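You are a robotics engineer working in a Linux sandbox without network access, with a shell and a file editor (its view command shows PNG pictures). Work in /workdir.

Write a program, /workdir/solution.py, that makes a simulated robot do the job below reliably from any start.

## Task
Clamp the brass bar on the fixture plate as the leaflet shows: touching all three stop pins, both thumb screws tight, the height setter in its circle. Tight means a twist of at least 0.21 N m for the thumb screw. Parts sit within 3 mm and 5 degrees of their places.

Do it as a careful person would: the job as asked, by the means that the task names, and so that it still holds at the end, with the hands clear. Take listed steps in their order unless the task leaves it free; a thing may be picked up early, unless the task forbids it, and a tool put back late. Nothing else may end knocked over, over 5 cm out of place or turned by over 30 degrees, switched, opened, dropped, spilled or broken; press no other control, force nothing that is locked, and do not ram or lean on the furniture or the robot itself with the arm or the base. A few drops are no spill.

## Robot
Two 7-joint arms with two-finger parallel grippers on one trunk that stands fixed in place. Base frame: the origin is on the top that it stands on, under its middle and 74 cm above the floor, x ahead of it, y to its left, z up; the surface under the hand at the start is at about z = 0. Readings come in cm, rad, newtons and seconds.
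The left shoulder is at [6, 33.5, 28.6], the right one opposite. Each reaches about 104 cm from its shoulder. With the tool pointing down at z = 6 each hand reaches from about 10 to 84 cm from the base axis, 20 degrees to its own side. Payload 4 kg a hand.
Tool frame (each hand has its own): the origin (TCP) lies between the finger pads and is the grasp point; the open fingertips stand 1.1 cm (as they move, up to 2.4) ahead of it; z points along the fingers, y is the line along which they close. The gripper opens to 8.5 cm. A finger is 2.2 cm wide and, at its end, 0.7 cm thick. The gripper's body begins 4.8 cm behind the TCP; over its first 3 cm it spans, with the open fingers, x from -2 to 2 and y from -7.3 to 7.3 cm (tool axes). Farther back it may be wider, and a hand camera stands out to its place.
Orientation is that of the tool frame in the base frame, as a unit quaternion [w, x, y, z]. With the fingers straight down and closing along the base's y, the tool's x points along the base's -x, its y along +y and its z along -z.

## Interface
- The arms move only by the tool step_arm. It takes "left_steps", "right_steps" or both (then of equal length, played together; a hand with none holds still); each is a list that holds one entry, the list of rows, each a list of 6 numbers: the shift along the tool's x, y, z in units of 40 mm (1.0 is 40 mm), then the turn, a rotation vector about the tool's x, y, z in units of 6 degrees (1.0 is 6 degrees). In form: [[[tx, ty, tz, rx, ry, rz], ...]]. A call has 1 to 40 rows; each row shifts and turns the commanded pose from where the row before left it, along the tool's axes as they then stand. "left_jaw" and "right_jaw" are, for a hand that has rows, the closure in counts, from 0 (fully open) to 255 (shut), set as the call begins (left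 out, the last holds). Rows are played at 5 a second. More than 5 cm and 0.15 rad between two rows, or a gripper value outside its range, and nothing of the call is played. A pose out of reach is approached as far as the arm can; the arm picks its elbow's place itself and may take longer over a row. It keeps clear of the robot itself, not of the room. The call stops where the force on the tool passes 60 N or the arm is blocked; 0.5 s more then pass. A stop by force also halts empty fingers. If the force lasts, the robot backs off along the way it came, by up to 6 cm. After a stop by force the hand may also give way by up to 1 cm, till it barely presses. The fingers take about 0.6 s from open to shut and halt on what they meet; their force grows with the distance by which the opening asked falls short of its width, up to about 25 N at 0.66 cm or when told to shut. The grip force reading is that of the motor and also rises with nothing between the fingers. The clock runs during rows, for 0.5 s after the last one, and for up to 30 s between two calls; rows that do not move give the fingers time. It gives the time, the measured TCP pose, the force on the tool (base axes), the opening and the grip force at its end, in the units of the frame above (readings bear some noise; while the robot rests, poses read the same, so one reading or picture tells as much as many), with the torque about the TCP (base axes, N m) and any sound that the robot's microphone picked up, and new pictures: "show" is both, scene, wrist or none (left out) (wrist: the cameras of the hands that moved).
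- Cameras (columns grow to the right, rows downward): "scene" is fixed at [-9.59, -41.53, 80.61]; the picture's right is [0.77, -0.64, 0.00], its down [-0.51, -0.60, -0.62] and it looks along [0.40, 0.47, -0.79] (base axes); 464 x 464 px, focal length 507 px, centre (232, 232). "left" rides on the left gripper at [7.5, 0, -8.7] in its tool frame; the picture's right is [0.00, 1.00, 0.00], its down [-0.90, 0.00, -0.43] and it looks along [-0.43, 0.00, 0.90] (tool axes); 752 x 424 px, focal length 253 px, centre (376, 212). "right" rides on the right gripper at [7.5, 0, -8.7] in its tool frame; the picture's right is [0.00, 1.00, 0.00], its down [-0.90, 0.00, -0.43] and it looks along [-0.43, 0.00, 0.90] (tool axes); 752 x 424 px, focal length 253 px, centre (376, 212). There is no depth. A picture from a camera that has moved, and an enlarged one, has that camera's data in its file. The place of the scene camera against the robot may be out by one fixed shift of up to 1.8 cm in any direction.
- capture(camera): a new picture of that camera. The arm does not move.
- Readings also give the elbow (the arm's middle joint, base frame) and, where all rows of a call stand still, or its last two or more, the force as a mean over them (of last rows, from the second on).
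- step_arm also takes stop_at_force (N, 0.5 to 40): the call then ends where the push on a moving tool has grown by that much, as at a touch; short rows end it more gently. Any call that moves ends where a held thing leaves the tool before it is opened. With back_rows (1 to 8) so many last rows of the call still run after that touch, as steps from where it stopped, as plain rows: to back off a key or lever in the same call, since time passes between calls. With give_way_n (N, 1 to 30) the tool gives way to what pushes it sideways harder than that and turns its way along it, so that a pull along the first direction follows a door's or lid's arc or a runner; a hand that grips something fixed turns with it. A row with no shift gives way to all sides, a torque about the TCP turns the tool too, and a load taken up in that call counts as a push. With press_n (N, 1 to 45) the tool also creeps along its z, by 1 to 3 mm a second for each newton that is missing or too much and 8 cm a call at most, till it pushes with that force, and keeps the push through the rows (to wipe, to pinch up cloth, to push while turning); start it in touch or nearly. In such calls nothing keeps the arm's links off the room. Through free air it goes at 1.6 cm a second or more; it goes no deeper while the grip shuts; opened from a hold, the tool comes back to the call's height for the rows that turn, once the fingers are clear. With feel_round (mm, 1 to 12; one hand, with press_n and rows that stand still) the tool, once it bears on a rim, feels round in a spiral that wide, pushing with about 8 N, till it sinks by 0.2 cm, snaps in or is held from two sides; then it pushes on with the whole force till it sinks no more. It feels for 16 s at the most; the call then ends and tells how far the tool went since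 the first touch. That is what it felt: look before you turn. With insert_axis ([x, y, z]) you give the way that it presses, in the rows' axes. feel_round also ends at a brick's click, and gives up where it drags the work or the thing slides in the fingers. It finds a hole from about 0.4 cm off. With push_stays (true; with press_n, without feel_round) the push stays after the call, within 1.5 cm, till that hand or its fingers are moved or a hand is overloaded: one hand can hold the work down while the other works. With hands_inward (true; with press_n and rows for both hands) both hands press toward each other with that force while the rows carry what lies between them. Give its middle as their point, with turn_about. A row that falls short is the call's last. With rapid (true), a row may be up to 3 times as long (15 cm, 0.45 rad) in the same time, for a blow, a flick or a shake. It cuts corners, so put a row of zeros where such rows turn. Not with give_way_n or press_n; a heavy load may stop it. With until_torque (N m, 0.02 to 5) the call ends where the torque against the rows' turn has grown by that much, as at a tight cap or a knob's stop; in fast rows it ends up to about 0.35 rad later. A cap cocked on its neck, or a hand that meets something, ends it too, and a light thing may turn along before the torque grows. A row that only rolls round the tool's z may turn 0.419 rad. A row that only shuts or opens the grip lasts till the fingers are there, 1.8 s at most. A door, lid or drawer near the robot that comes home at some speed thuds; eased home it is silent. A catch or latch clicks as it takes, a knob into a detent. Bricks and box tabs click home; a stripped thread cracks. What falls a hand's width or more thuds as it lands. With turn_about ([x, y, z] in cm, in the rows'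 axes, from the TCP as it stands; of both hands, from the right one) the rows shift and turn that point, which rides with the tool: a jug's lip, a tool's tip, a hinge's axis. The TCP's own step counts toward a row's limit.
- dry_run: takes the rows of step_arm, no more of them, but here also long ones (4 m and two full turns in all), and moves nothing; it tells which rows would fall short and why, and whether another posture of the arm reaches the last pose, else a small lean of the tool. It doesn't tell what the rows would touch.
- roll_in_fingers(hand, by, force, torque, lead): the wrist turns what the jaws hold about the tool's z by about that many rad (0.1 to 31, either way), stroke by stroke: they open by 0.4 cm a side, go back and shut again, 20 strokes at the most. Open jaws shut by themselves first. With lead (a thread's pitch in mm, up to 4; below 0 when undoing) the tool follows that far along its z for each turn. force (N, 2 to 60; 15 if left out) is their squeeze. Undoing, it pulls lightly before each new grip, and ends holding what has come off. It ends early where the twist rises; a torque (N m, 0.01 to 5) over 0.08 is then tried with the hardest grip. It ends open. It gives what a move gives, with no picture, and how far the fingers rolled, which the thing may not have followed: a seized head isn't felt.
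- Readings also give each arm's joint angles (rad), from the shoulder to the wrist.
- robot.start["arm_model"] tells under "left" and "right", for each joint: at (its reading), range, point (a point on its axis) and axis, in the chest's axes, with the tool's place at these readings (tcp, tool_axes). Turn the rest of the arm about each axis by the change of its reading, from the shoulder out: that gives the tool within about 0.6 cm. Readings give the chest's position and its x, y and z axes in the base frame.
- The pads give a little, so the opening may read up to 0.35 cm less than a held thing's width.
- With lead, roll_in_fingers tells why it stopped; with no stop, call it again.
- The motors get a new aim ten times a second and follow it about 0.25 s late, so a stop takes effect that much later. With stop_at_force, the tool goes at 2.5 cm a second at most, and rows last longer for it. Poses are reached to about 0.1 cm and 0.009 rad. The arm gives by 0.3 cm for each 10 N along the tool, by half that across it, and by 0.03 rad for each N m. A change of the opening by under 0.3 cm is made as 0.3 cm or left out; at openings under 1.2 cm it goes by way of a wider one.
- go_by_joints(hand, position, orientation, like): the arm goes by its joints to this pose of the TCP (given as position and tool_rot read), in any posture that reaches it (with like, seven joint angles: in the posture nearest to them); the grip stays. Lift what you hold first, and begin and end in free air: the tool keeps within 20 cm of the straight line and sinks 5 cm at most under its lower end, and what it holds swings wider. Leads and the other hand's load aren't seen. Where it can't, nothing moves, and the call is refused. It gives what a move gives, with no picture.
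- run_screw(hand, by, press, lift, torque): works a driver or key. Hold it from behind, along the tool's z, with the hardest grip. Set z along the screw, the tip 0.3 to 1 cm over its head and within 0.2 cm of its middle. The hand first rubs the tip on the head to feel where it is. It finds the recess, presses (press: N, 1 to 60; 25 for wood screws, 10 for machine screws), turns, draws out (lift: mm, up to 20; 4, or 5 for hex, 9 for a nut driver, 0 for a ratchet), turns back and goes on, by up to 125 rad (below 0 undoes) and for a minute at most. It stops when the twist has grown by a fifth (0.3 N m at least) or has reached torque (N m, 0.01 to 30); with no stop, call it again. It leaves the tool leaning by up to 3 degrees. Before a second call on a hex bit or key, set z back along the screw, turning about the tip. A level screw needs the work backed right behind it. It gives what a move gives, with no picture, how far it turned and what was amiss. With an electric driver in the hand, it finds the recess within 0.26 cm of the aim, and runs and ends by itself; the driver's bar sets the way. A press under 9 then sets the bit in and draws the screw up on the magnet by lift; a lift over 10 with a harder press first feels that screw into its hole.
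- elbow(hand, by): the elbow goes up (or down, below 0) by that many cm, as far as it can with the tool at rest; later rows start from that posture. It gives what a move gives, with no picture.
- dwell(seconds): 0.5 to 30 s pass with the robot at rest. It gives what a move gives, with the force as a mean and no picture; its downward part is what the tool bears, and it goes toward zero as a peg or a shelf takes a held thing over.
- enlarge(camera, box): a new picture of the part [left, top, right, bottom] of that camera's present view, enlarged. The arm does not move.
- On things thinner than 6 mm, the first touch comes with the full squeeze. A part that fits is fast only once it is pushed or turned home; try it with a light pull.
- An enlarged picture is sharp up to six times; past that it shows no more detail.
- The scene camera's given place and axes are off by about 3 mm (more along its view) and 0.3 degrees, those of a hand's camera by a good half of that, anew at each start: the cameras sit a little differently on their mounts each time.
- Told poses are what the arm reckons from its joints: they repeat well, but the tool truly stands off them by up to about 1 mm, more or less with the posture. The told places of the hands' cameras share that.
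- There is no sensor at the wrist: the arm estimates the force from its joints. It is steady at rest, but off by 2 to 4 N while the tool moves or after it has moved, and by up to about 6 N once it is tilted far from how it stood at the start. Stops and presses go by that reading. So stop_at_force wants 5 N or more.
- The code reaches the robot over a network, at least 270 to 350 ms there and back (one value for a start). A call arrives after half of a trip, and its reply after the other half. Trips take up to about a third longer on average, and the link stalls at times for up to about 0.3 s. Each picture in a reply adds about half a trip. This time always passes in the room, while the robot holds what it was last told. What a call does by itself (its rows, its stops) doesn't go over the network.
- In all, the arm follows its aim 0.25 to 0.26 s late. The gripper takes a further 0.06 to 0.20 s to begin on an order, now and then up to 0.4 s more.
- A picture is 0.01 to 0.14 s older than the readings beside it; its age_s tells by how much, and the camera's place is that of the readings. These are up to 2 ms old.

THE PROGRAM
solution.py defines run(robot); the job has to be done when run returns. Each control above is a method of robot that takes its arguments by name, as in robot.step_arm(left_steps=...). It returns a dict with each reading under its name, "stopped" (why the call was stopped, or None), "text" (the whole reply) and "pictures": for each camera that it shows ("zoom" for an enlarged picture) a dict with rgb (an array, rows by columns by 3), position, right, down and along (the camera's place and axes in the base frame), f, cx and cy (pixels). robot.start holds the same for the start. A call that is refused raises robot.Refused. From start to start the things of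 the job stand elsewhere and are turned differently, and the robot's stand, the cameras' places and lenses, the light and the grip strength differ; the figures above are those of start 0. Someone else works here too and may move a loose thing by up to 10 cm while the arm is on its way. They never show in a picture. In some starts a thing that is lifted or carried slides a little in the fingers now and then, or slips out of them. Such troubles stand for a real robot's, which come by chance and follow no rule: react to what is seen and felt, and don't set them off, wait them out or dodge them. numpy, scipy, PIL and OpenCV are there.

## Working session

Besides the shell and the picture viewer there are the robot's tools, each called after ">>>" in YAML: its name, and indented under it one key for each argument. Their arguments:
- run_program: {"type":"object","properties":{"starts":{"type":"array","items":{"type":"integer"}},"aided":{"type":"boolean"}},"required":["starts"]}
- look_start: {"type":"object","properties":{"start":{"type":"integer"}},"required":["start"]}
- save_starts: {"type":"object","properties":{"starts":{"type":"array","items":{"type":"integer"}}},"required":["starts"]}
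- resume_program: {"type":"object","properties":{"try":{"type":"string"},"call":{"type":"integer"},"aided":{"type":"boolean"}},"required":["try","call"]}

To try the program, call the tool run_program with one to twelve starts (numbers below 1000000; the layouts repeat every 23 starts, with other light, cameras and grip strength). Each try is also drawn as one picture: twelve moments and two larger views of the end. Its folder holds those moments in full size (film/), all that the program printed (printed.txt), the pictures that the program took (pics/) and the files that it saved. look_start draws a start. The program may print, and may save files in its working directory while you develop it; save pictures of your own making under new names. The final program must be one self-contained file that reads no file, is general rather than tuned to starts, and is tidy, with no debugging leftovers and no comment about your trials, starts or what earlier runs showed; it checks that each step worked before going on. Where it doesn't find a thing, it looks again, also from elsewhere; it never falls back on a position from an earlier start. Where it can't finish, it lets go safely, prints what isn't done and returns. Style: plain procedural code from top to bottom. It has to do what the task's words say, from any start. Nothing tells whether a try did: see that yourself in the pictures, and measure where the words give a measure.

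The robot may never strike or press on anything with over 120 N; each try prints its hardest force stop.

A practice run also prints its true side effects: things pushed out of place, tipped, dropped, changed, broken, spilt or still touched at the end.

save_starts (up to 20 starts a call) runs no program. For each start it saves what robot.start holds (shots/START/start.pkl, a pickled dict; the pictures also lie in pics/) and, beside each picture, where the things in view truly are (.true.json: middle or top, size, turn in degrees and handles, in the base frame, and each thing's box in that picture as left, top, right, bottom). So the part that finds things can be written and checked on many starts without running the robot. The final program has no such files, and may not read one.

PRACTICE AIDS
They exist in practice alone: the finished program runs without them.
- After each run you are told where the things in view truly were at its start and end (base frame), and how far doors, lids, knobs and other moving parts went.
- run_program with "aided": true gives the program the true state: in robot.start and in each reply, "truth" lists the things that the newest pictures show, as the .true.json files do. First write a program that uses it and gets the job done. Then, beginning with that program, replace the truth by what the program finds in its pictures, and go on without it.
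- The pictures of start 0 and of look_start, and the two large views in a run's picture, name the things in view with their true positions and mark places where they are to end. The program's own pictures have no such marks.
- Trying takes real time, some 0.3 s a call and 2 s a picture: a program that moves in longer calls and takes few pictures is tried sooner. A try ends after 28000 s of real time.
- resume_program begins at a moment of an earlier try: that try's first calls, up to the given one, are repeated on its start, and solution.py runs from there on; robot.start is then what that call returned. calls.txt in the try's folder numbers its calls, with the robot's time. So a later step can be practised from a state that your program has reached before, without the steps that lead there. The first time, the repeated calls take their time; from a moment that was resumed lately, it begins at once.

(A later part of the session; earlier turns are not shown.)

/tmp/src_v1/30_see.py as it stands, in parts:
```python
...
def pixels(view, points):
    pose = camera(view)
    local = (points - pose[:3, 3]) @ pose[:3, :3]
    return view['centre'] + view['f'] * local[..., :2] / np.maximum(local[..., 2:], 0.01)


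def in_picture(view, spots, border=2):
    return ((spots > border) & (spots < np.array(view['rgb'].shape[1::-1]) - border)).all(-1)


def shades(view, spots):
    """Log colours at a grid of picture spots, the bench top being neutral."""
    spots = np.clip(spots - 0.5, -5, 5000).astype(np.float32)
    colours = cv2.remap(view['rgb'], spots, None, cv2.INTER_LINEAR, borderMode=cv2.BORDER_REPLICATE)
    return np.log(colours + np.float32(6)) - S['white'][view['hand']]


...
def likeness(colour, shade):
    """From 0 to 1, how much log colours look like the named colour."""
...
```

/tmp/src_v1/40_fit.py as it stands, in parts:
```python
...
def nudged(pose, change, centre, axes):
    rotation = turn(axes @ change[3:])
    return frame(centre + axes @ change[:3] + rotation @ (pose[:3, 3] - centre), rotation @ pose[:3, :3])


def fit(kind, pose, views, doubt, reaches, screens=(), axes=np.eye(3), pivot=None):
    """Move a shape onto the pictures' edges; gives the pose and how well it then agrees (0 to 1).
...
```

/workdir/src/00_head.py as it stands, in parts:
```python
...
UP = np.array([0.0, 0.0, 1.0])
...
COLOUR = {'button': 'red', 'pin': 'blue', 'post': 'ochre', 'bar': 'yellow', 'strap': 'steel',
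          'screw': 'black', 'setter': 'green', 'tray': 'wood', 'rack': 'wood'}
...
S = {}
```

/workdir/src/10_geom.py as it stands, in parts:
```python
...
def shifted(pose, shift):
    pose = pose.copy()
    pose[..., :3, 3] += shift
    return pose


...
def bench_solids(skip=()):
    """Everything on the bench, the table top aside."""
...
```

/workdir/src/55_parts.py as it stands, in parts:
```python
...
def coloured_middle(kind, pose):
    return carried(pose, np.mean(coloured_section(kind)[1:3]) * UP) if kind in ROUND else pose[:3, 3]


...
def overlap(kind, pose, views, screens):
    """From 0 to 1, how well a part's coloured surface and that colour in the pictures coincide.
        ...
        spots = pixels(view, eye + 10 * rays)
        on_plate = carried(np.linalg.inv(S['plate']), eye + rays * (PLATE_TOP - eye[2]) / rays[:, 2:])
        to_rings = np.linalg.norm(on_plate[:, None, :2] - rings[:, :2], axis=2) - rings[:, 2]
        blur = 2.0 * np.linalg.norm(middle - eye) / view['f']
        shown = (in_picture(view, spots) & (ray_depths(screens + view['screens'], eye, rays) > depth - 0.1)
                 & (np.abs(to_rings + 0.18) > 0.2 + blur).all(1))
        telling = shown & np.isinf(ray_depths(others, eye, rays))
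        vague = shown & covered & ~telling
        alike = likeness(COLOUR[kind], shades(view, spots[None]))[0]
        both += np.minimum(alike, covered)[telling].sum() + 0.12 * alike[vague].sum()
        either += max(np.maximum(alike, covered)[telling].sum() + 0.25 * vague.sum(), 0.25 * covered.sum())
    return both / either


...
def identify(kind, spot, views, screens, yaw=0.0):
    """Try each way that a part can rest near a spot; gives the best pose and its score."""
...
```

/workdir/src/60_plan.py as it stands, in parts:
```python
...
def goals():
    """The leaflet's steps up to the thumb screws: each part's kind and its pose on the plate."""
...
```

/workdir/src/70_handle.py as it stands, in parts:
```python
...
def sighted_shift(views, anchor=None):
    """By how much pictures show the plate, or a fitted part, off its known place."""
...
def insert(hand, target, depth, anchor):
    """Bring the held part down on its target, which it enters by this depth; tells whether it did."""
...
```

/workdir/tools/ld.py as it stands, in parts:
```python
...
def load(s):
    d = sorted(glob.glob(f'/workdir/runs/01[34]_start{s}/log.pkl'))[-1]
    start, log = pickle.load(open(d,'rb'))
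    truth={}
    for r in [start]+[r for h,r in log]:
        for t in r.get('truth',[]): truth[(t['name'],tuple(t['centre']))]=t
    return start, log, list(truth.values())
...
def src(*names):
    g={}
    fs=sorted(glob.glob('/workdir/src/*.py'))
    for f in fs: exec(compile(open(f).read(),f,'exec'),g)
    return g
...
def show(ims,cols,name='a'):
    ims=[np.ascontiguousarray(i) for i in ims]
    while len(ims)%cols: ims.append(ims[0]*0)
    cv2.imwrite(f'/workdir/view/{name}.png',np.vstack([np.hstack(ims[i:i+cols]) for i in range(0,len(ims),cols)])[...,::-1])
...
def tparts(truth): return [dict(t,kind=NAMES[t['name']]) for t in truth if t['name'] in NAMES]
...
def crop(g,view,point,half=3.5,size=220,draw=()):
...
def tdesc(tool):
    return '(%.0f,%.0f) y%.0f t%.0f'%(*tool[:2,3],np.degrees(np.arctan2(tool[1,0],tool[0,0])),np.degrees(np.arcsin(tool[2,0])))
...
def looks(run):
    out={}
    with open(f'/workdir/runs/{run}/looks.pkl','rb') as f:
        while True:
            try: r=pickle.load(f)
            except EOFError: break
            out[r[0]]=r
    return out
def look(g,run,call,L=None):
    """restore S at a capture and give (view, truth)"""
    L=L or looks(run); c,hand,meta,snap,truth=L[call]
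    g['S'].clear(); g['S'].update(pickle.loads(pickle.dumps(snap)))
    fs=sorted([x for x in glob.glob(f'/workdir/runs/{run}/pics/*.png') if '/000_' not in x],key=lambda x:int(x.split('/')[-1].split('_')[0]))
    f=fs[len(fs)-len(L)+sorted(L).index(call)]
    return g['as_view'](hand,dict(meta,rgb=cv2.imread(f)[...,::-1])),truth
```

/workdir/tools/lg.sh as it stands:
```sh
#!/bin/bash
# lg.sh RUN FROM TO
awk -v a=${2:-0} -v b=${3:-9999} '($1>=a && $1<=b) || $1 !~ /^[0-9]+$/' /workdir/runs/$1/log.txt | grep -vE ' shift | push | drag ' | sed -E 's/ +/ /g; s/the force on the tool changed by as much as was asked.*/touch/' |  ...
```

View /workdir/view/a.png

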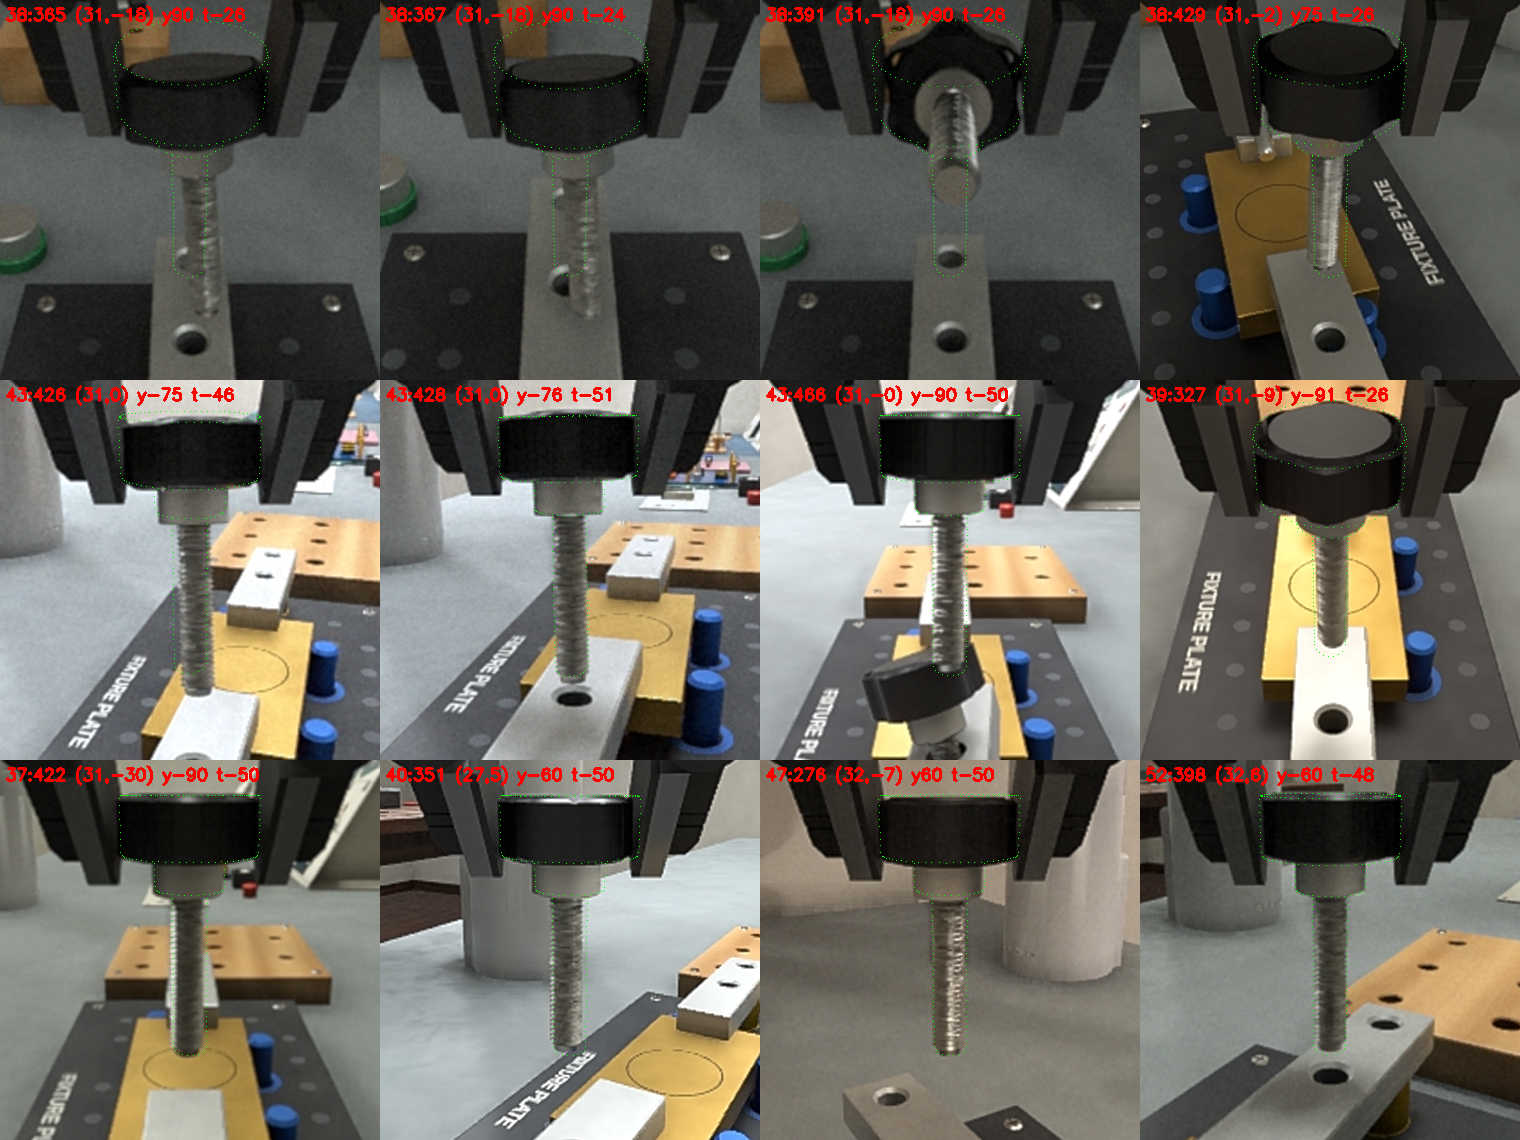

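```bash
cd /workdir; cat > /tmp/b2.py <<'E'
import sys,glob,pickle; sys.path.insert(0,'/workdir/tools')
from ld import *
g=src(); g['note']=lambda *a:None; globals().update(g)
# cache of aim views
out=[]
for d in sorted(glob.glob('runs/02[15]_start*')):
    run=d.split('/')[1]
    try: L=looks(run)
    except Exception: continue
    for line in open(d+'/log.txt'):
        w=line.split()
        if len(w)>3 and w[2]=='aim' and w[3]=='screw':
            c=int(w[0]); v,t=look(g,run,c,L)
            held=v['tool']@S['grip']
            T=[x for x in tparts(t) if x['kind']=='screw' and np.linalg.norm(np.array(x['centre'])-held[:3,3])<2.5]
            if T: out.append((run,c,v,dict(S),T[0]))
pickle.dump(out,open('/tmp/aims.pkl','wb')); print(len(out))
E
python3 /tmp/b2.py
cat > /tmp/b3.py <<'E'
import sys,glob,pickle; sys.path.insert(0,'/workdir/tools')
from ld import *
g=src(); g['note']=lambda *a:None; globals().update(g)
for run,c,v,s,T in pickle.load(open('/tmp/aims.pkl','rb')):
    S.clear(); S.update(s); tool=v['tool']; held=tool@S['grip']
    pivot=coloured_middle('screw',held)
    res=[]
    for a in (-.25,0,.25):
        p=nudged(held,np.array([0,0,0,0,a,0]),pivot,tool[:3,:3])
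        seen,ag=fit('screw',p,[v],(0.3,0.1,0.3,0.03,0.3,0.03),(0.6,0.5,0.4,0.3,0.2,0.15,0.12,0.1,0.08,0.08),axes=tool[:3,:3],pivot=pivot)
        ax=np.cross(tool[:3,1],UP)
        res.append('%5.1f %.2f d%5.2f |'%(np.degrees(np.arcsin(seen[:3,2]@ax)),ag,(seen[:3,3]-T['centre'])@ax))
    print(run[2:],c,'t%3.0f'%np.degrees(np.arcsin(tool[2,0])),'true %3d'%T['tilt'],*res)
E
python3 /tmp/b3.py
```

```text
82
1_start25 265 t-50 true   2   1.9 0.58 d 0.63 |   2.0 0.58 d 0.64 |  -0.0 0.48 d 0.44 |
1_start25 267 t-48 true   1   4.7 0.54 d 0.49 |   2.7 0.53 d 0.56 |   4.8 0.47 d 0.26 |
1_start25 304 t-50 true   1   0.1 0.55 d 0.61 |   0.1 0.55 d 0.61 |   0.9 0.51 d 0.52 |
1_start25 307 t-49 true   1   1.1 0.54 d 0.69 |   1.2 0.54 d 0.70 |   2.6 0.50 d 0.55 |
1_start25 313 t-52 true   2   1.5 0.55 d 0.60 |   1.6 0.54 d 0.59 |   2.5 0.51 d 0.45 |
1_start25 319 t-53 true   6  -3.2 0.56 d 0.71 |   1.6 0.53 d 0.35 |   3.1 0.57 d 0.39 |
1_start26 336 t-40 true   2   0.4 0.43 d 0.21 |   2.6 0.44 d-0.25 |   2.7 0.44 d-0.26 |
1_start26 338 t-42 true   3  -1.9 0.42 d 0.19 |   0.4 0.42 d-0.28 |   7.0 0.38 d-0.18 |
1_start26 410 t-36 true   0  -5.7 0.47 d 0.69 |  -0.9 0.52 d 0.52 |   3.3 0.48 d 0.24 |
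1_start26 412 t-38 true   2  -3.3 0.48 d 0.63 |  -3.2 0.48 d 0.62 |   5.5 0.39 d 0.07 |
1_start27 356 t-36 true   1  -0.2 0.43 d 0.71 |   2.6 0.41 d 0.18 |   2.9 0.41 d 0.11 |
1_start27 358 t-39 true   3  -2.9 0.41 d 0.59 |   0.0 0.39 d 0.02 |  19.1 0.27 d-0.66 |
1_start28 306 t-50 true   0   1.7 0.60 d 0.36 |   0.8 0.56 d 0.29 |   0.8 0.55 d 0.29 |
1_start28 308 t-48 true   2   3.8 0.62 d 0.32 |   3.2 0.60 d 0.29 |   4.2 0.53 d 0.13 |
1_start28 347 t-50 true   0   0.3 0.53 d 0.73 |   0.4 0.53 d 0.73 |   1.0 0.51 d 0.68 |
1_start28 350 t-50 true   1   0.2 0.54 d 0.73 |   0.3 0.54 d 0.74 |   0.3 0.52 d 0.73 |
1_start28 356 t-50 true   1   1.9 0.55 d 0.80 |   1.9 0.55 d 0.81 |   2.0 0.54 d 0.80 |
1_start28 362 t-47 true  19 -19.0 0.38 d 1.95 |   2.5 0.49 d 1.06 |  15.2 0.47 d 0.58 |
1_start28 425 t-26 true  10 -21.1 0.27 d 0.78 |  12.2 0.37 d 0.39 |  14.7 0.34 d-0.08 |
1_start28 428 t-28 true   8   0.9 0.26 d 0.71 |  10.7 0.34 d-0.05 |  11.3 0.33 d-0.36 |
1_start28 434 t-38 true   2   1.3 0.36 d-0.02 |   2.0 0.35 d-0.16 |   2.0 0.35 d-0.29 |
1_start28 440 t-40 true   1   1.7 0.40 d 0.41 |   5.6 0.41 d 0.33 |   1.9 0.39 d 0.33 |
1_start28 472 t-40 true  15 -18.3 0.29 d 0.88 |  11.1 0.48 d 0.14 |  12.6 0.49 d 0.26 |
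1_start28 475 t-45 true  11   5.8 0.48 d 0.31 |   9.0 0.48 d 0.32 |  12.3 0.49 d 0.25 |
1_start28 481 t-52 true   2  -1.6 0.51 d 0.65 |  -0.2 0.49 d 0.67 |   3.6 0.44 d 0.24 |
1_start28 487 t-52 true   3  -1.2 0.50 d 0.62 |   0.7 0.49 d 0.67 |   4.6 0.46 d 0.35 |
1_start30 404 t-30 true   0  -0.0 0.40 d 0.40 |   1.3 0.41 d 0.29 |   3.1 0.40 d 0.08 |
1_start30 406 t-33 true   3  -3.0 0.40 d 0.44 |   0.9 0.39 d-0.02 |   2.2 0.39 d-0.25 |
1_start32 367 t-30 true   0  -8.0 0.34 d 0.84 |   0.4 0.41 d 0.49 |   3.6 0.36 d 0.09 |
1_start32 369 t-32 true   2  -2.4 0.38 d 0.55 |   2.3 0.38 d-0.10 |   3.1 0.38 d-0.25 |
1_start33 438 t-36 true   2  -7.8 0.30 d 0.78 |   2.8 0.39 d 0.22 |   5.0 0.36 d 0.18 |
1_start33 440 t-39 true   4  -0.1 0.38 d 0.27 |   0.1 0.37 d 0.20 |   5.9 0.32 d 0.19 |
1_start35 284 t-50 true   2   2.3 0.52 d 0.48 |   2.3 0.52 d 0.47 |   2.4 0.52 d 0.46 |
1_start35 286 t-49 true   3   2.8 0.54 d 0.48 |   2.9 0.54 d 0.48 |   2.9 0.53 d 0.47 |
1_start35 326 t-50 true   1  -0.6 0.59 d 0.68 |  -0.4 0.58 d 0.65 |   0.8 0.54 d 0.56 |
1_start35 329 t-49 true   1   2.4 0.54 d 0.58 |   2.5 0.54 d 0.58 |   2.6 0.52 d 0.57 |
1_start35 335 t-52 true   8 -12.6 0.43 d 1.37 |   5.4 0.49 d 0.36 |   5.2 0.49 d 0.38 |
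1_start35 341 t-55 true  13 -15.9 0.45 d 1.74 |   9.6 0.46 d 0.54 |  10.0 0.46 d 0.61 |
5_start37 422 t-50 true   1   0.5 0.56 d 0.33 |   0.5 0.57 d 0.33 |   0.4 0.54 d 0.30 |
5_start37 424 t-51 true   1  -0.7 0.54 d 0.22 |   0.5 0.57 d 0.29 |  -0.7 0.53 d 0.21 |
5_start37 458 t-40 true   1   0.3 0.43 d-0.10 |   0.4 0.42 d-0.11 |   0.6 0.41 d-0.12 |
5_start37 460 t-41 true   1  -1.1 0.42 d 0.07 |   2.7 0.39 d-0.57 |  10.5 0.41 d-0.39 |
5_start38 365 t-26 true  14 -11.4 0.25 d 0.76 |  -3.8 0.25 d 0.27 |  24.2 0.24 d-0.42 |
5_start38 367 t-24 true  16  -4.1 0.24 d 0.73 |  -1.8 0.26 d 0.33 |  26.4 0.27 d-0.29 |
5_start38 429 t-26 true   3  -0.3 0.48 d 0.45 |   0.5 0.48 d 0.46 |   5.2 0.45 d-0.15 |
5_start38 431 t-31 true   5  -4.8 0.45 d 0.62 |   0.5 0.44 d-0.10 |   2.4 0.39 d-0.32 |
5_start39 327 t-26 true   1  -0.6 0.45 d 0.48 |  -0.7 0.45 d 0.45 |   4.5 0.42 d 0.08 |
5_start39 329 t-26 true   1  -2.0 0.38 d 0.71 |   0.7 0.39 d 0.36 |   5.5 0.37 d 0.10 |
5_start39 352 t-50 true   0  -0.5 0.52 d 0.23 |   0.4 0.54 d 0.23 |   0.4 0.48 d 0.10 |
5_start39 354 t-50 true   1  -1.3 0.50 d 0.26 |   0.1 0.50 d 0.13 |   5.3 0.43 d-0.20 |
5_start40 351 t-50 true   0   2.0 0.52 d 0.47 |   0.9 0.47 d 0.43 |   2.1 0.45 d 0.35 |
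5_start40 353 t-51 true   1  -0.4 0.50 d 0.52 |   0.7 0.54 d 0.54 |  -0.2 0.49 d 0.50 |
5_start40 395 t-50 true   1  -2.4 0.51 d 0.43 |  -2.4 0.51 d 0.42 |   0.8 0.48 d 0.42 |
5_start40 397 t-49 true   1  -0.8 0.50 d 0.42 |  -0.8 0.50 d 0.41 |  11.7 0.40 d-0.29 |
5_start41 345 t-30 true   1  -0.2 0.45 d 0.30 |  -0.3 0.44 d 0.30 |   4.5 0.43 d-0.10 |
5_start41 347 t-31 true   1  -2.3 0.38 d 0.56 |   1.7 0.39 d 0.07 |   3.6 0.40 d-0.08 |
5_start41 379 t-50 true   1   1.3 0.50 d 0.55 |   1.4 0.50 d 0.56 |   1.5 0.48 d 0.58 |
5_start41 381 t-51 true   1   1.5 0.53 d 0.55 |  -0.3 0.50 d 0.43 |   0.6 0.49 d 0.52 |
5_start42 357 t-40 true   0  -0.1 0.48 d 0.15 |   0.3 0.48 d 0.11 |  11.2 0.33 d-0.38 |
5_start42 359 t-41 true   1  -2.1 0.45 d 0.32 |  -1.2 0.44 d 0.17 |  18.2 0.31 d-0.63 |
5_start42 472 t-50 true   0  -2.3 0.51 d 0.35 |  -2.2 0.51 d 0.34 |   3.3 0.43 d 0.05 |
5_start42 474 t-49 true   0  -1.9 0.51 d 0.34 |  -0.9 0.47 d 0.31 |   3.8 0.40 d-0.08 |
5_start43 426 t-46 true  14   6.0 0.57 d 0.71 |  10.0 0.55 d 0.53 |  11.6 0.55 d 0.35 |
5_start43 428 t-51 true   9   3.3 0.55 d 0.60 |   4.7 0.54 d 0.46 |   5.6 0.53 d 0.32 |
5_start43 466 t-50 true   1   2.4 0.52 d 0.52 |   2.5 0.52 d 0.52 |   2.6 0.51 d 0.51 |
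5_start43 468 t-49 true  14  -1.0 0.47 d 0.87 |   6.7 0.49 d 0.57 |  10.4 0.48 d 0.37 |
5_start44 410 t-36 true   0  -2.1 0.43 d 0.61 |   2.5 0.41 d 0.09 |   8.0 0.38 d 0.01 |
5_start44 412 t-39 true   3  -6.1 0.44 d 0.64 |   1.3 0.41 d-0.13 |   4.3 0.38 d-0.12 |
5_start44 445 t-50 true   1  -1.6 0.49 d 0.38 |  -1.5 0.49 d 0.39 |   0.0 0.47 d 0.35 |
5_start44 447 t-50 true   0  -0.5 0.46 d 0.06 |  -0.4 0.47 d 0.06 |   7.9 0.40 d-0.30 |
5_start45 314 t-40 true   1   0.7 0.43 d 0.36 |   0.8 0.43 d 0.34 |   4.0 0.38 d-0.01 |
5_start45 316 t-42 true   2  -1.2 0.42 d 0.30 |  -1.2 0.42 d 0.28 |  15.5 0.31 d-0.51 |
5_start45 334 t-30 true   1  -5.3 0.34 d 0.67 |   0.7 0.40 d 0.32 |   5.3 0.40 d-0.10 |
5_start45 336 t-31 true   1  -4.0 0.35 d 0.75 |  -0.8 0.39 d 0.29 |   3.9 0.40 d-0.13 |
5_start47 276 t-50 true   0  -0.1 0.52 d 0.16 |  -0.1 0.52 d 0.15 |   3.7 0.45 d-0.03 |
5_start47 278 t-50 true   1  -0.9 0.49 d 0.11 |  -0.9 0.49 d 0.10 |   6.8 0.42 d-0.31 |
5_start47 341 t-50 true   0  -1.1 0.50 d 0.34 |  -1.0 0.50 d 0.32 |   1.1 0.45 d 0.21 |
5_start47 343 t-50 true   0  -1.3 0.48 d 0.37 |  -1.3 0.48 d 0.36 |   9.4 0.44 d-0.27 |
5_start52 363 t-50 true   0  -0.8 0.50 d 0.27 |  -0.7 0.51 d 0.27 |   2.7 0.44 d 0.10 |
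5_start52 365 t-50 true   0  -1.0 0.47 d 0.32 |  -0.9 0.47 d 0.31 |   5.7 0.41 d-0.08 |
5_start52 396 t-50 true   1   1.2 0.51 d 0.54 |   1.3 0.51 d 0.55 |   1.2 0.50 d 0.53 |
5_start52 398 t-48 true   2   3.5 0.50 d 0.56 |   3.5 0.50 d 0.55 |   3.1 0.48 d 0.49 |
```

```bash
cd /workdir; for r in runs/021_start* runs/025_start*; do [ -f $r/log.txt ] && grep -E " (inspect screw|move screw|aim screw)" $r/log.txt | awk -v r=${r#runs/} '{ if ($3=="inspect") {last=$0} else if ($3=="move") {fin=$(NF-1); n=0} else if (n==0) {n=1; split(last,a,"\\[\\["); print r, $1, a[2], "  AIM", $(NF-1)} }' | sed -E 's/\([-0-9.]+,[-0-9.]+,[-0-9.]+ /(/g; s/TRUE \[[^]]*\]/TRUE/' ; done
```

```text
021_start25 265    AIM t2
021_start25 304    AIM t0
021_start26 336    AIM t2
021_start26 410    AIM t0
021_start27 356    AIM t1
021_start28 306    AIM t0
021_start28 347    AIM t0
021_start28 425    AIM t0
021_start28 472    AIM t0
021_start30 404    AIM t0
021_start32 367    AIM t0
021_start33 438    AIM t2
021_start35 284    AIM t2
021_start35 326    AIM t0
025_start37 422 (t90 y-124) 0.13] [(t90 y-125) 0.14]] TRUE t90 y-126   AIM t1
025_start37 458 (t90 y-180) 0.31] [(t90 y-180) 0.27]] TRUE t90 y90   AIM t1
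025_start38 365 (t76 y-36) 0.10] [(t76 y-36) 0.09] [(t76 y-36) 0.08]] TRUE t90 y-30   AIM t14
025_start38 391 (t76 y54) 0.10] [(t76 y53) 0.10] [(t90 y67) 0.09]] TRUE t180 y115   AIM t104
025_start38 429 (t76 y-176) 0.25] [(t76 y-180) 0.24]] TRUE t76 y-123   AIM t3
025_start39 327 (t76 y-102) 0.25] [(t76 y-95) 0.19]] TRUE t76 y177   AIM t1
025_start39 352 (t90 y37) 0.14] [(t90 y37) 0.12] [(t90 y40) 0.16]] TRUE t90 y40   AIM t0
025_start40 351 (t90 y-89) 0.12] [(t90 y-90) 0.11] [(t90 y-90) 0.11]] TRUE t90 y180   AIM t0
025_start40 395 (t90 y0) 0.26] [(t90 y0) 0.23]] TRUE t90 y-90   AIM t1
025_start41 345 (t90 y-134) 0.16] [(t90 y-129) 0.14]] TRUE t90 y-133   AIM t1
025_start41 379 (t90 y-47) 0.14] [(t90 y-46) 0.13] [(t90 y-46) 0.13]] TRUE t90 y44   AIM t1
025_start42 357 (t90 y141) 0.08] [(t90 y134) 0.18]] TRUE t90 y45   AIM t0
025_start42 472 (t90 y135) 0.22] [(t90 y135) 0.21]] TRUE t90 y-135   AIM t0
025_start43 426 (t76 y114) 0.19] [(t90 y119) 0.17]] TRUE t90 y115   AIM t14
025_start43 466 (t90 y43) 0.15] [(t90 y41) 0.14]] TRUE t90 y-47   AIM t24
025_start44 410 (t76 y-111) 0.12] [(t76 y-110) 0.11] [(t76 y-104) 0.08]] TRUE t76 y-128   AIM t0
025_start44 445 (t90 y-179) 0.20] [(t90 y-179) 0.18]] TRUE t90 y91   AIM t1
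025_start45 314 (t90 y-55) 0.09] [(t90 y-61) 0.11] [(t76 y-61) 0.10]] TRUE t90 y-61   AIM t1
025_start45 334 (t90 y-89) 0.12] [(t90 y-89) 0.10] [(t90 y-88) 0.10]] TRUE t90 y-89   AIM t1
025_start47 276 (t90 y-112) 0.16] [(t90 y-111) 0.14]] TRUE t90 y-112   AIM t0
025_start47 341 (t90 y180) 0.25] [(t90 y180) 0.22]] TRUE t90 y89   AIM t0
025_start52 363 (t90 y-135) 0.09] [(t90 y-133) 0.08] [(t76 y32) 0.05]] TRUE t90 y-48   AIM t0
025_start52 396 (t90 y180) 0.29] [(t90 y179) 0.25]] TRUE t90 y-91   AIM t1
```

```bash
cd /workdir; cat > /tmp/b4.py <<'E'
import sys; sys.path.insert(0,'/workdir/tools')
from ld import *
g=src(); g['note']=lambda *a:None; globals().update(g)
ims=[]
for a in sys.argv[1:]:
    s,c=a.split(':'); run='025_start'+s; c=int(c)
    v,t=look(g,run,c)
    p=min([p for p in S['parts'] if p['kind']=='screw'],key=lambda p:np.linalg.norm(p['pose'][:3,3]-v['tool'][:3,3]))
    ims.append(crop(g,v,p['pose'][:3,3],4.5,380,[]))
    cv2.putText(ims[-1],a+' '+tdesc(v['tool']),(5,20),0,.55,(255,0,0),2)
show(ims,4)
E
for s in 37 39 40 42 44 45 52; do grep "inspect screw" runs/025_start$s/log.txt | awk -v s=$s '{printf "%s:%s ", s, $1}'; done; echo
python3 /tmp/b4.py 38:351 38:384 43:420 43:460 $(for s in 37 39 42 44 45 52; do grep "inspect screw" runs/025_start$s/log.txt | head -1| awk -v s=$s '{printf "%s:%s ", s, $1}'; done) 39:335 44:418
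```

```text
37:415 37:437 37:452 39:310 39:321 39:344 40:314 40:322 40:335 40:345 40:363 40:375 40:387 42:335 42:348 42:369 42:380 42:421 42:433 42:436 42:449 42:452 42:465 44:388 44:400 44:404 44:425 44:437 45:300 45:307 45:327 52:343 52:357 52:375 52:388 
```

View /workdir/view/a.png

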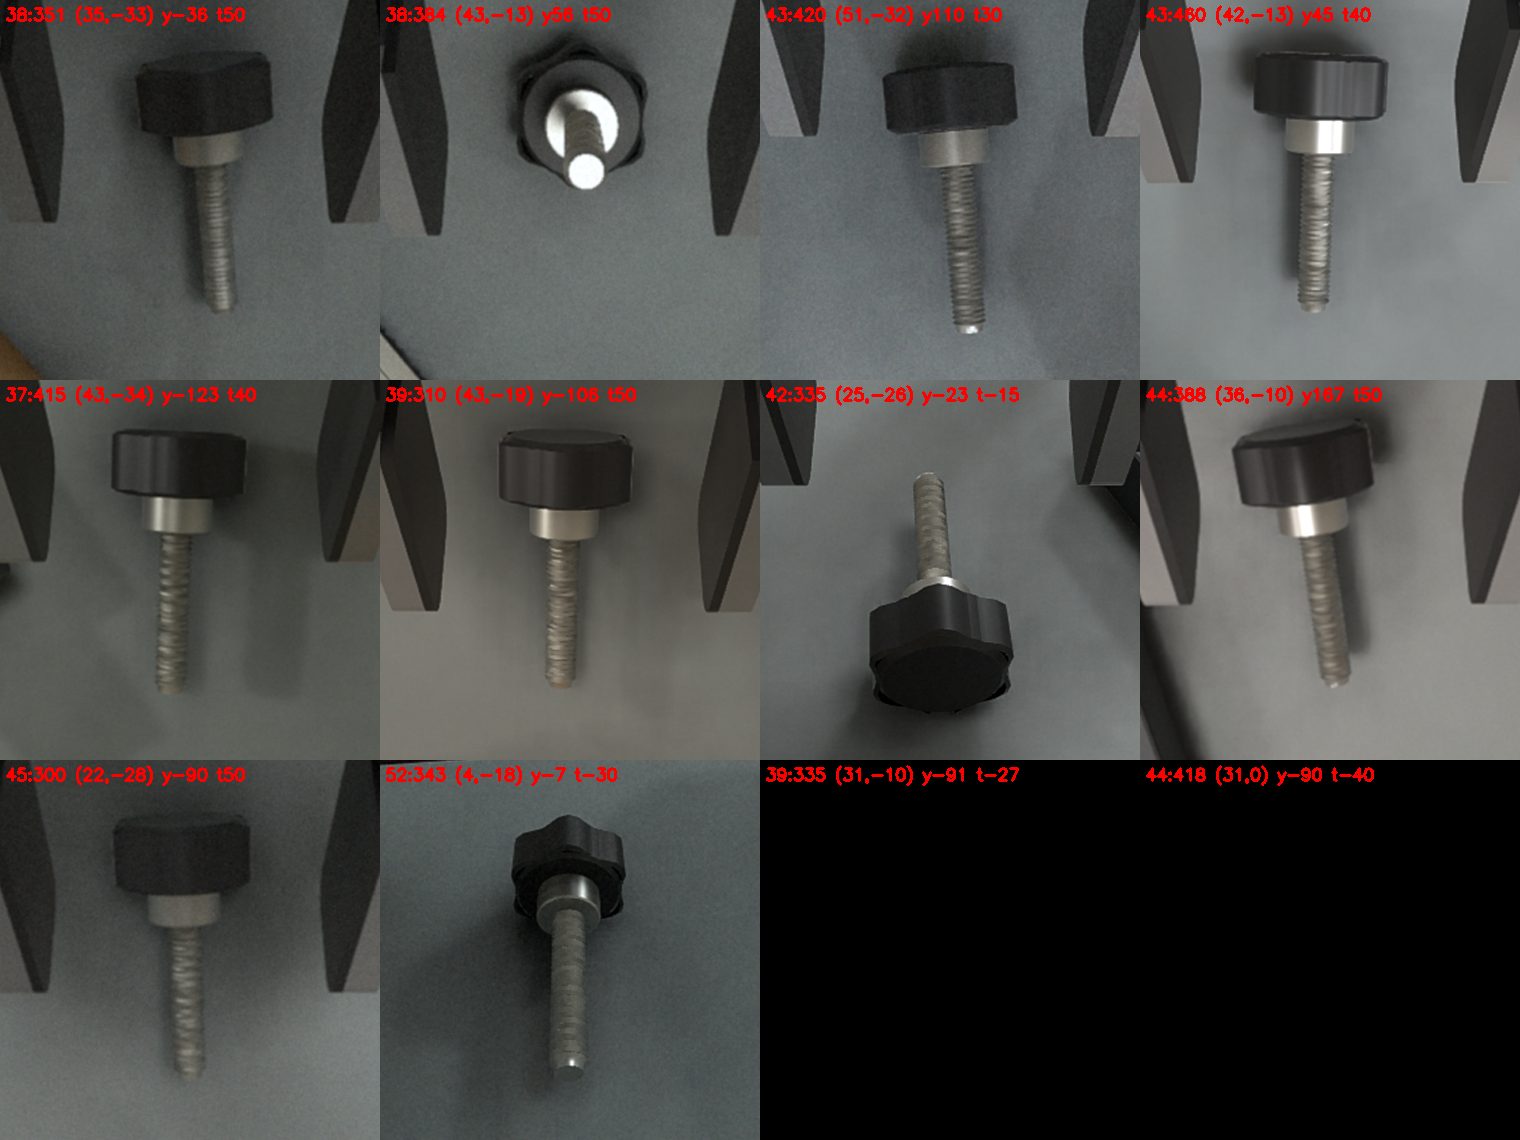

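```bash
cd /workdir; cp -r src /tmp/src_v2; cat > /tmp/b5.py <<'E'
import sys,glob,pickle; sys.path.insert(0,'/workdir/tools')
from ld import *
g=src(); g['note']=lambda *a:None; globals().update(g)
out=[]
for d in sorted(glob.glob('runs/025_start*')):
    run=d.split('/')[1]; L=looks(run)
    for line in open(d+'/log.txt'):
        w=line.split()
        if len(w)>3 and w[2] in('inspect','seated') and w[3] in ('screw','strap'):
            c=int(w[0])
            if c not in L or (w[3]=='strap' and w[2]=='inspect') or any(o[0]==run and o[1]==c for o in out): continue
            v,t=look(g,run,c,L)
            out.append((run,c,w[2],w[3],v,dict(S),[x for x in tparts(t) if x['kind']=='screw']))
pickle.dump(out,open('/tmp/screws.pkl','wb')); print(len(out))
E
python3 /tmp/b5.py
cat > /tmp/b6.py <<'E'
import sys,glob,pickle,collections; sys.path.insert(0,'/workdir/tools')
from ld import *
g=src(); g['note']=lambda *a:None; globals().update(g)
R=collections.defaultdict(list); ims=[]
for run,c,what,kind,v,s,T in pickle.load(open('/tmp/screws.pkl','rb')):
    S.clear(); S.update(s)
    if what=='inspect':
        p=min([p for p in S['parts'] if p['kind']=='screw'],key=lambda p:np.linalg.norm(p['pose'][:3,3]-v['tool'][:3,3]))
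        t=min(T,key=lambda t:np.linalg.norm(p['pose'][:3,3]-t['centre']))
        pose,sc=identify('screw',coloured_middle('screw',p['pose']),[v],bench_solids([p]))
        tilt=np.degrees(np.arccos(pose[2,2]))
        R['inspect',abs(tilt-t['tilt'])<5].append('%.2f/%.2f'%(sc,overlap('screw',pose,[v],bench_solids([p])))+('' if abs(tilt-t['tilt'])<5 else '(%s:%d %d~%d)'%(run[-2:],c,tilt,t['tilt'])))
    else:
        for k,target in goals():
            if k!='screw' or not in_picture(v,pixels(v,target[:3,3]),40): continue
            t=[t for t in T if np.linalg.norm(target[:3,3]-t['centre'])<3.5]
            lab='absent' if not t else 'seated' if t[0]['tilt']<2 else 'crooked' if t[0]['tilt']<30 else 'lying'
            me=[p for p in S['parts'] if p['kind']=='screw' and (p['home'] is None or np.linalg.norm((p['pose']-target)[:3,3])<1) or p['kind']=='strap' and p['home'] is None]
            screens=bench_solids(me); keep=S['parts']; S['parts']=[p for p in keep if not any(p is m for m in me)]
            seen,a=fit('screw',shifted(target,sighted_shift([v])),[v],(0.015,0.015,0.5,1e-4,1e-4,1e-4),(0.5,0.35,0.2,0.12,0.08),screens)
            o=overlap('screw',seen,[v],screens); S['parts']=keep
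            if a>0: R['seat',lab].append('%.2f/%.2f'%(a,o))
for k,v in sorted(R.items()): print(k,len(v),' '.join(sorted(v)[:30] if k[1] in (True,'seated') else sorted(v)[::-1][:14]))
E
time python3 /tmp/b6.py
```

```text
179Traceback (most recent call last):
  File "/tmp/b6.py", line 11, in <module>
    tilt=np.degrees(np.arccos(pose[2,2]))
                              ~~~~^^^^^
TypeError: 'NoneType' object is not subscriptable

real	0m4.708s
user	0m4.827s
sys	0m0.076s
```

```bash
cd /workdir; sed -i "s/        tilt=np.degrees(np.arccos(pose\[2,2\]))/        if pose is None: continue\n&/" /tmp/b6.py; time python3 /tmp/b6.py
```

```text
('inspect', np.False_) 9 0.17/0.60(38:407 76~90) 0.10/0.36(38:548 75~7) 0.09/0.50(42:436 75~90) 0.09/0.44(38:384 76~180) 0.09/0.42(38:351 76~90) 0.09/0.38(38:353 76~90) 0.06/0.41(42:380 75~90) 0.05/0.25(38:551 90~7) 0.00/0.04(42:369 179~90)
('inspect', np.True_) 48 0.01/0.17 0.02/0.20 0.06/0.23 0.07/0.24 0.07/0.26 0.07/0.50 0.08/0.24 0.09/0.39 0.09/0.39 0.10/0.38 0.10/0.42 0.11/0.30 0.11/0.32 0.11/0.35 0.13/0.35 0.13/0.39 0.14/0.38 0.14/0.39 0.14/0.40 0.14/0.46 0.14/0.50 0.14/0.54 0.15/0.39 0.16/0.61 0.17/0.60 0.17/0.61 0.18/0.44 0.18/0.47 0.18/0.47 0.18/0.59
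('seat', 'absent') 51 0.16/0.11 0.16/0.08 0.14/0.11 0.14/0.10 0.13/0.11 0.13/0.10 0.12/0.13 0.12/0.11 0.12/0.10 0.11/0.10 0.10/0.12 0.10/0.11 0.10/0.11 0.10/0.09
('seat', 'crooked') 9 0.25/0.31 0.23/0.42 0.18/0.37 0.18/0.26 0.17/0.37 0.17/0.24 0.15/0.23 0.12/0.37 0.11/0.23
('seat', 'lying') 2 0.24/0.41 0.22/0.55
('seat', 'seated') 59 0.21/0.21 0.22/0.12 0.22/0.13 0.23/0.32 0.24/0.40 0.24/0.41 0.25/0.23 0.25/0.38 0.26/0.15 0.26/0.23 0.26/0.37 0.26/0.41 0.27/0.13 0.28/0.12 0.28/0.13 0.28/0.15 0.28/0.32 0.28/0.34 0.28/0.35 0.28/0.41 0.28/0.43 0.29/0.31 0.29/0.38 0.29/0.39 0.29/0.41 0.29/0.43 0.29/0.43 0.29/0.62 0.30/0.17 0.30/0.33
real	0m20.922s
user	0m21.033s
sys	0m0.092s
```

```bash
cd /workdir; python3 - <<'E'
import re
p='src/55_parts.py'; s=open(p).read()
s=s.replace("""        alike = likeness(COLOUR[kind], shades(view, spots[None]))[0]
""","""        shade = shades(view, spots[None])[0]
        if kind == 'screw' and (telling & ~covered).any():
            shade -= min(np.median(shade[telling & ~covered, 1]) - 0.1, 0)
        alike = likeness(COLOUR[kind], shade)
""")
open(p,'w').write(s)
E
python3 /tmp/b6.py;  python3 /tmp/b4.py 42:369 42:380 42:436 38:407 38:548 42:421 42:433 42:449; W=230 tools/lg.sh 025_start42 365 472 | grep -v stopped
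```

```text
('inspect', np.False_) 5 0.10/0.37(38:548 75~7) 0.06/0.42(42:380 75~90) 0.06/0.28(38:384 76~180) 0.05/0.25(38:551 90~7) 0.00/0.00(40:363 75~90)
('inspect', np.True_) 52 0.00/0.00 0.02/0.22 0.04/0.16 0.07/0.51 0.08/0.31 0.10/0.41 0.10/0.41 0.12/0.44 0.13/0.41 0.13/0.52 0.13/0.65 0.14/0.38 0.14/0.42 0.14/0.46 0.14/0.50 0.14/0.57 0.15/0.46 0.15/0.46 0.15/0.53 0.15/0.60 0.16/0.46 0.16/0.47 0.17/0.46 0.17/0.61 0.17/0.64 0.17/0.65 0.18/0.64 0.18/0.65 0.19/0.50 0.19/0.62
('seat', 'absent') 51 0.16/0.09 0.16/0.03 0.14/0.09 0.14/0.07 0.13/0.11 0.13/0.03 0.12/0.11 0.12/0.11 0.12/0.07 0.11/0.01 0.10/0.12 0.10/0.11 0.10/0.04 0.10/0.02
('seat', 'crooked') 9 0.25/0.31 0.23/0.08 0.18/0.37 0.18/0.26 0.17/0.37 0.17/0.24 0.15/0.23 0.12/0.37 0.11/0.23
('seat', 'lying') 2 0.24/0.33 0.22/0.51
('seat', 'seated') 59 0.21/0.21 0.22/0.12 0.22/0.13 0.23/0.32 0.24/0.35 0.24/0.41 0.25/0.16 0.25/0.38 0.26/0.03 0.26/0.15 0.26/0.23 0.26/0.41 0.27/0.13 0.28/0.12 0.28/0.13 0.28/0.15 0.28/0.32 0.28/0.34 0.28/0.35 0.28/0.41 0.28/0.43 0.29/0.31 0.29/0.38 0.29/0.39 0.29/0.41 0.29/0.42 0.29/0.43 0.29/0.62 0.30/0.17 0.30/0.33
 365 809.3 seated screw [0.02 0.00 -0.16] 0.00 0.32 TRUE [26.0, -13.6, 5.0] t0 y47
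 365 809.3 step screw
 369 821.6 inspect screw (18.02,-35.11,1.55 t90 y-74) [[(18.03,-35.10,1.55 t90 y-73) 0.00] [(17.42,-32.90,3.05 t180 y-180) 0.00] [(17.81,-36.63,1.13 t76 y-127) 0.01]] TRUE [15.5, -23.0, 1.6] t90 y-43
 369 821.6 forget screw (18.02,-35.11,1.55 t90 y-74)
 369 821.6 look round [18.02 -35.11 0.00]
 375 838.3 tries screw [[(15.04,-22.87,1.13 t76 y-173) 0.26] [(31.15,-17.83,1.13 t76 y82) 0.11] [(22.60,-18.05,1.55 t90 y57) 0.10] [(26.13,-18.12,1.13 t76 y73) 0.09]]
 375 838.3 avoided left (17.64,-32.61,3.06 t171 y-57)
 380 852.2 inspect screw (15.04,-22.87,1.13 t76 y-173) [[(15.19,-22.88,1.13 t76 y-168) 0.07] [(15.38,-23.12,1.13 t76 y-159) 0.08] [(15.59,-23.15,1.13 t76 y-161) 0.06]] TRUE [15.5, -23.0, 1.6] t90 y-43
 380 852.2 forget screw (15.04,-22.87,1.13 t76 y-173)
 380 852.2 look round [15.04 -22.87 0.00]
 385 863.3 tries screw [[(23.18,-5.24,3.55 t90 y72) 0.08] [(30.32,-15.07,3.13 t76 y76) 0.07] [(15.45,-23.10,1.55 t90 y-137) 0.12]]
 385 863.3 avoided left (18.32,-22.45,3.03 t140 y-173)
 385 863.3 look again screw 1
 416 954.8 tries screw [[(15.41,-23.00,1.55 t90 y-135) 0.36]]
 421 978.7 inspect screw (15.41,-23.00,1.55 t90 y-135) [[(15.37,-22.98,1.55 t90 y-133) 0.13] [(15.38,-22.99,1.55 t90 y-133) 0.12] [(14.72,-22.60,1.55 t90 y-156) 0.05]] TRUE [15.5, -23.0, 1.6] t90 y-43
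 421 978.7 move screw left (17.26,-21.00,2.92 t165 y-133) (12.24,-3.24,2.92 t165 y135) False False
 424 987.2 grip True 3.07 [0.02 -0.03 0.04]
 428 1000.6 lower 0.04 [1.20 0.90 1.40] 3.07
 433 1008.0 inspect screw (10.30,-1.30,1.55 t90 y135) [[(10.17,-1.49,1.55 t90 y134) 0.07] [(10.20,-1.47,1.55 t90 y133) 0.06] [(13.02,-5.49,1.13 t76 y-44) 0.15]] TRUE [9.5, -2.2, 1.6] t90 y-134
 436 1013.3 inspect screw (13.02,-5.49,1.13 t76 y-44) [[(13.05,-5.55,1.13 t76 y-45) 0.11] [(12.85,-5.66,1.13 t76 y-50) 0.09] [(12.98,-6.28,1.13 t76 y-56) 0.09]] TRUE [9.5, -2.2, 1.6] t90 y-134
 436 1013.3 move screw left (11.63,-4.15,3.08 t165 y135) (12.00,-3.00,2.96 t179 y-45) False False
 439 1022.0 grip True 3.07 [-0.01 -0.01 -0.01]
 443 1040.4 lower 0.32 [-1.00 1.80 1.30] 3.07
 449 1057.5 inspect screw (10.30,-1.30,1.55 t90 y135) [[(10.36,-1.44,1.55 t90 y136) 0.10] [(13.85,-4.78,1.13 t76 y-43) 0.18]] TRUE [13.7, -4.8, 1.1] t76 y96
 452 1062.3 inspect screw (13.85,-4.78,1.13 t76 y-43) [[(13.82,-4.78,1.13 t76 y-44) 0.29] [(13.62,-4.95,1.13 t76 y-50) 0.20]] TRUE [13.7, -4.8, 1.1] t76 y96
 452 1062.3 move screw left (12.39,-3.40,3.08 t165 y136) (12.00,-3.00,2.96 t179 y-45) False False
 455 1070.2 grip True 3.01 [0.03 0.02 0.01]
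 459 1088.9 lower 0.03 [-1.20 1.50 4.00] 3.01
 465 1106.5 inspect screw (10.30,-1.30,1.55 t90 y135) [[(10.42,-1.18,1.55 t90 y135) 0.22] [(10.42,-1.20,1.55 t90 y135) 0.21]] TRUE [10.4, -1.3, 1.5] t90 y-135
 465 1106.5 move screw left (12.80,-3.59,2.87 t140 y135) (26.63,2.64,8.40 t130 y60) True False
 468 1114.4 grip True 3.01 [0.03 0.04 0.09]
 472 1130.5 aim screw [-0.15 0.10 0.02] [0.02 -0.79 -0.02] 0.46 TRUE [26.0, 1.4, 11.6] t0 y-135
cpu 54
```

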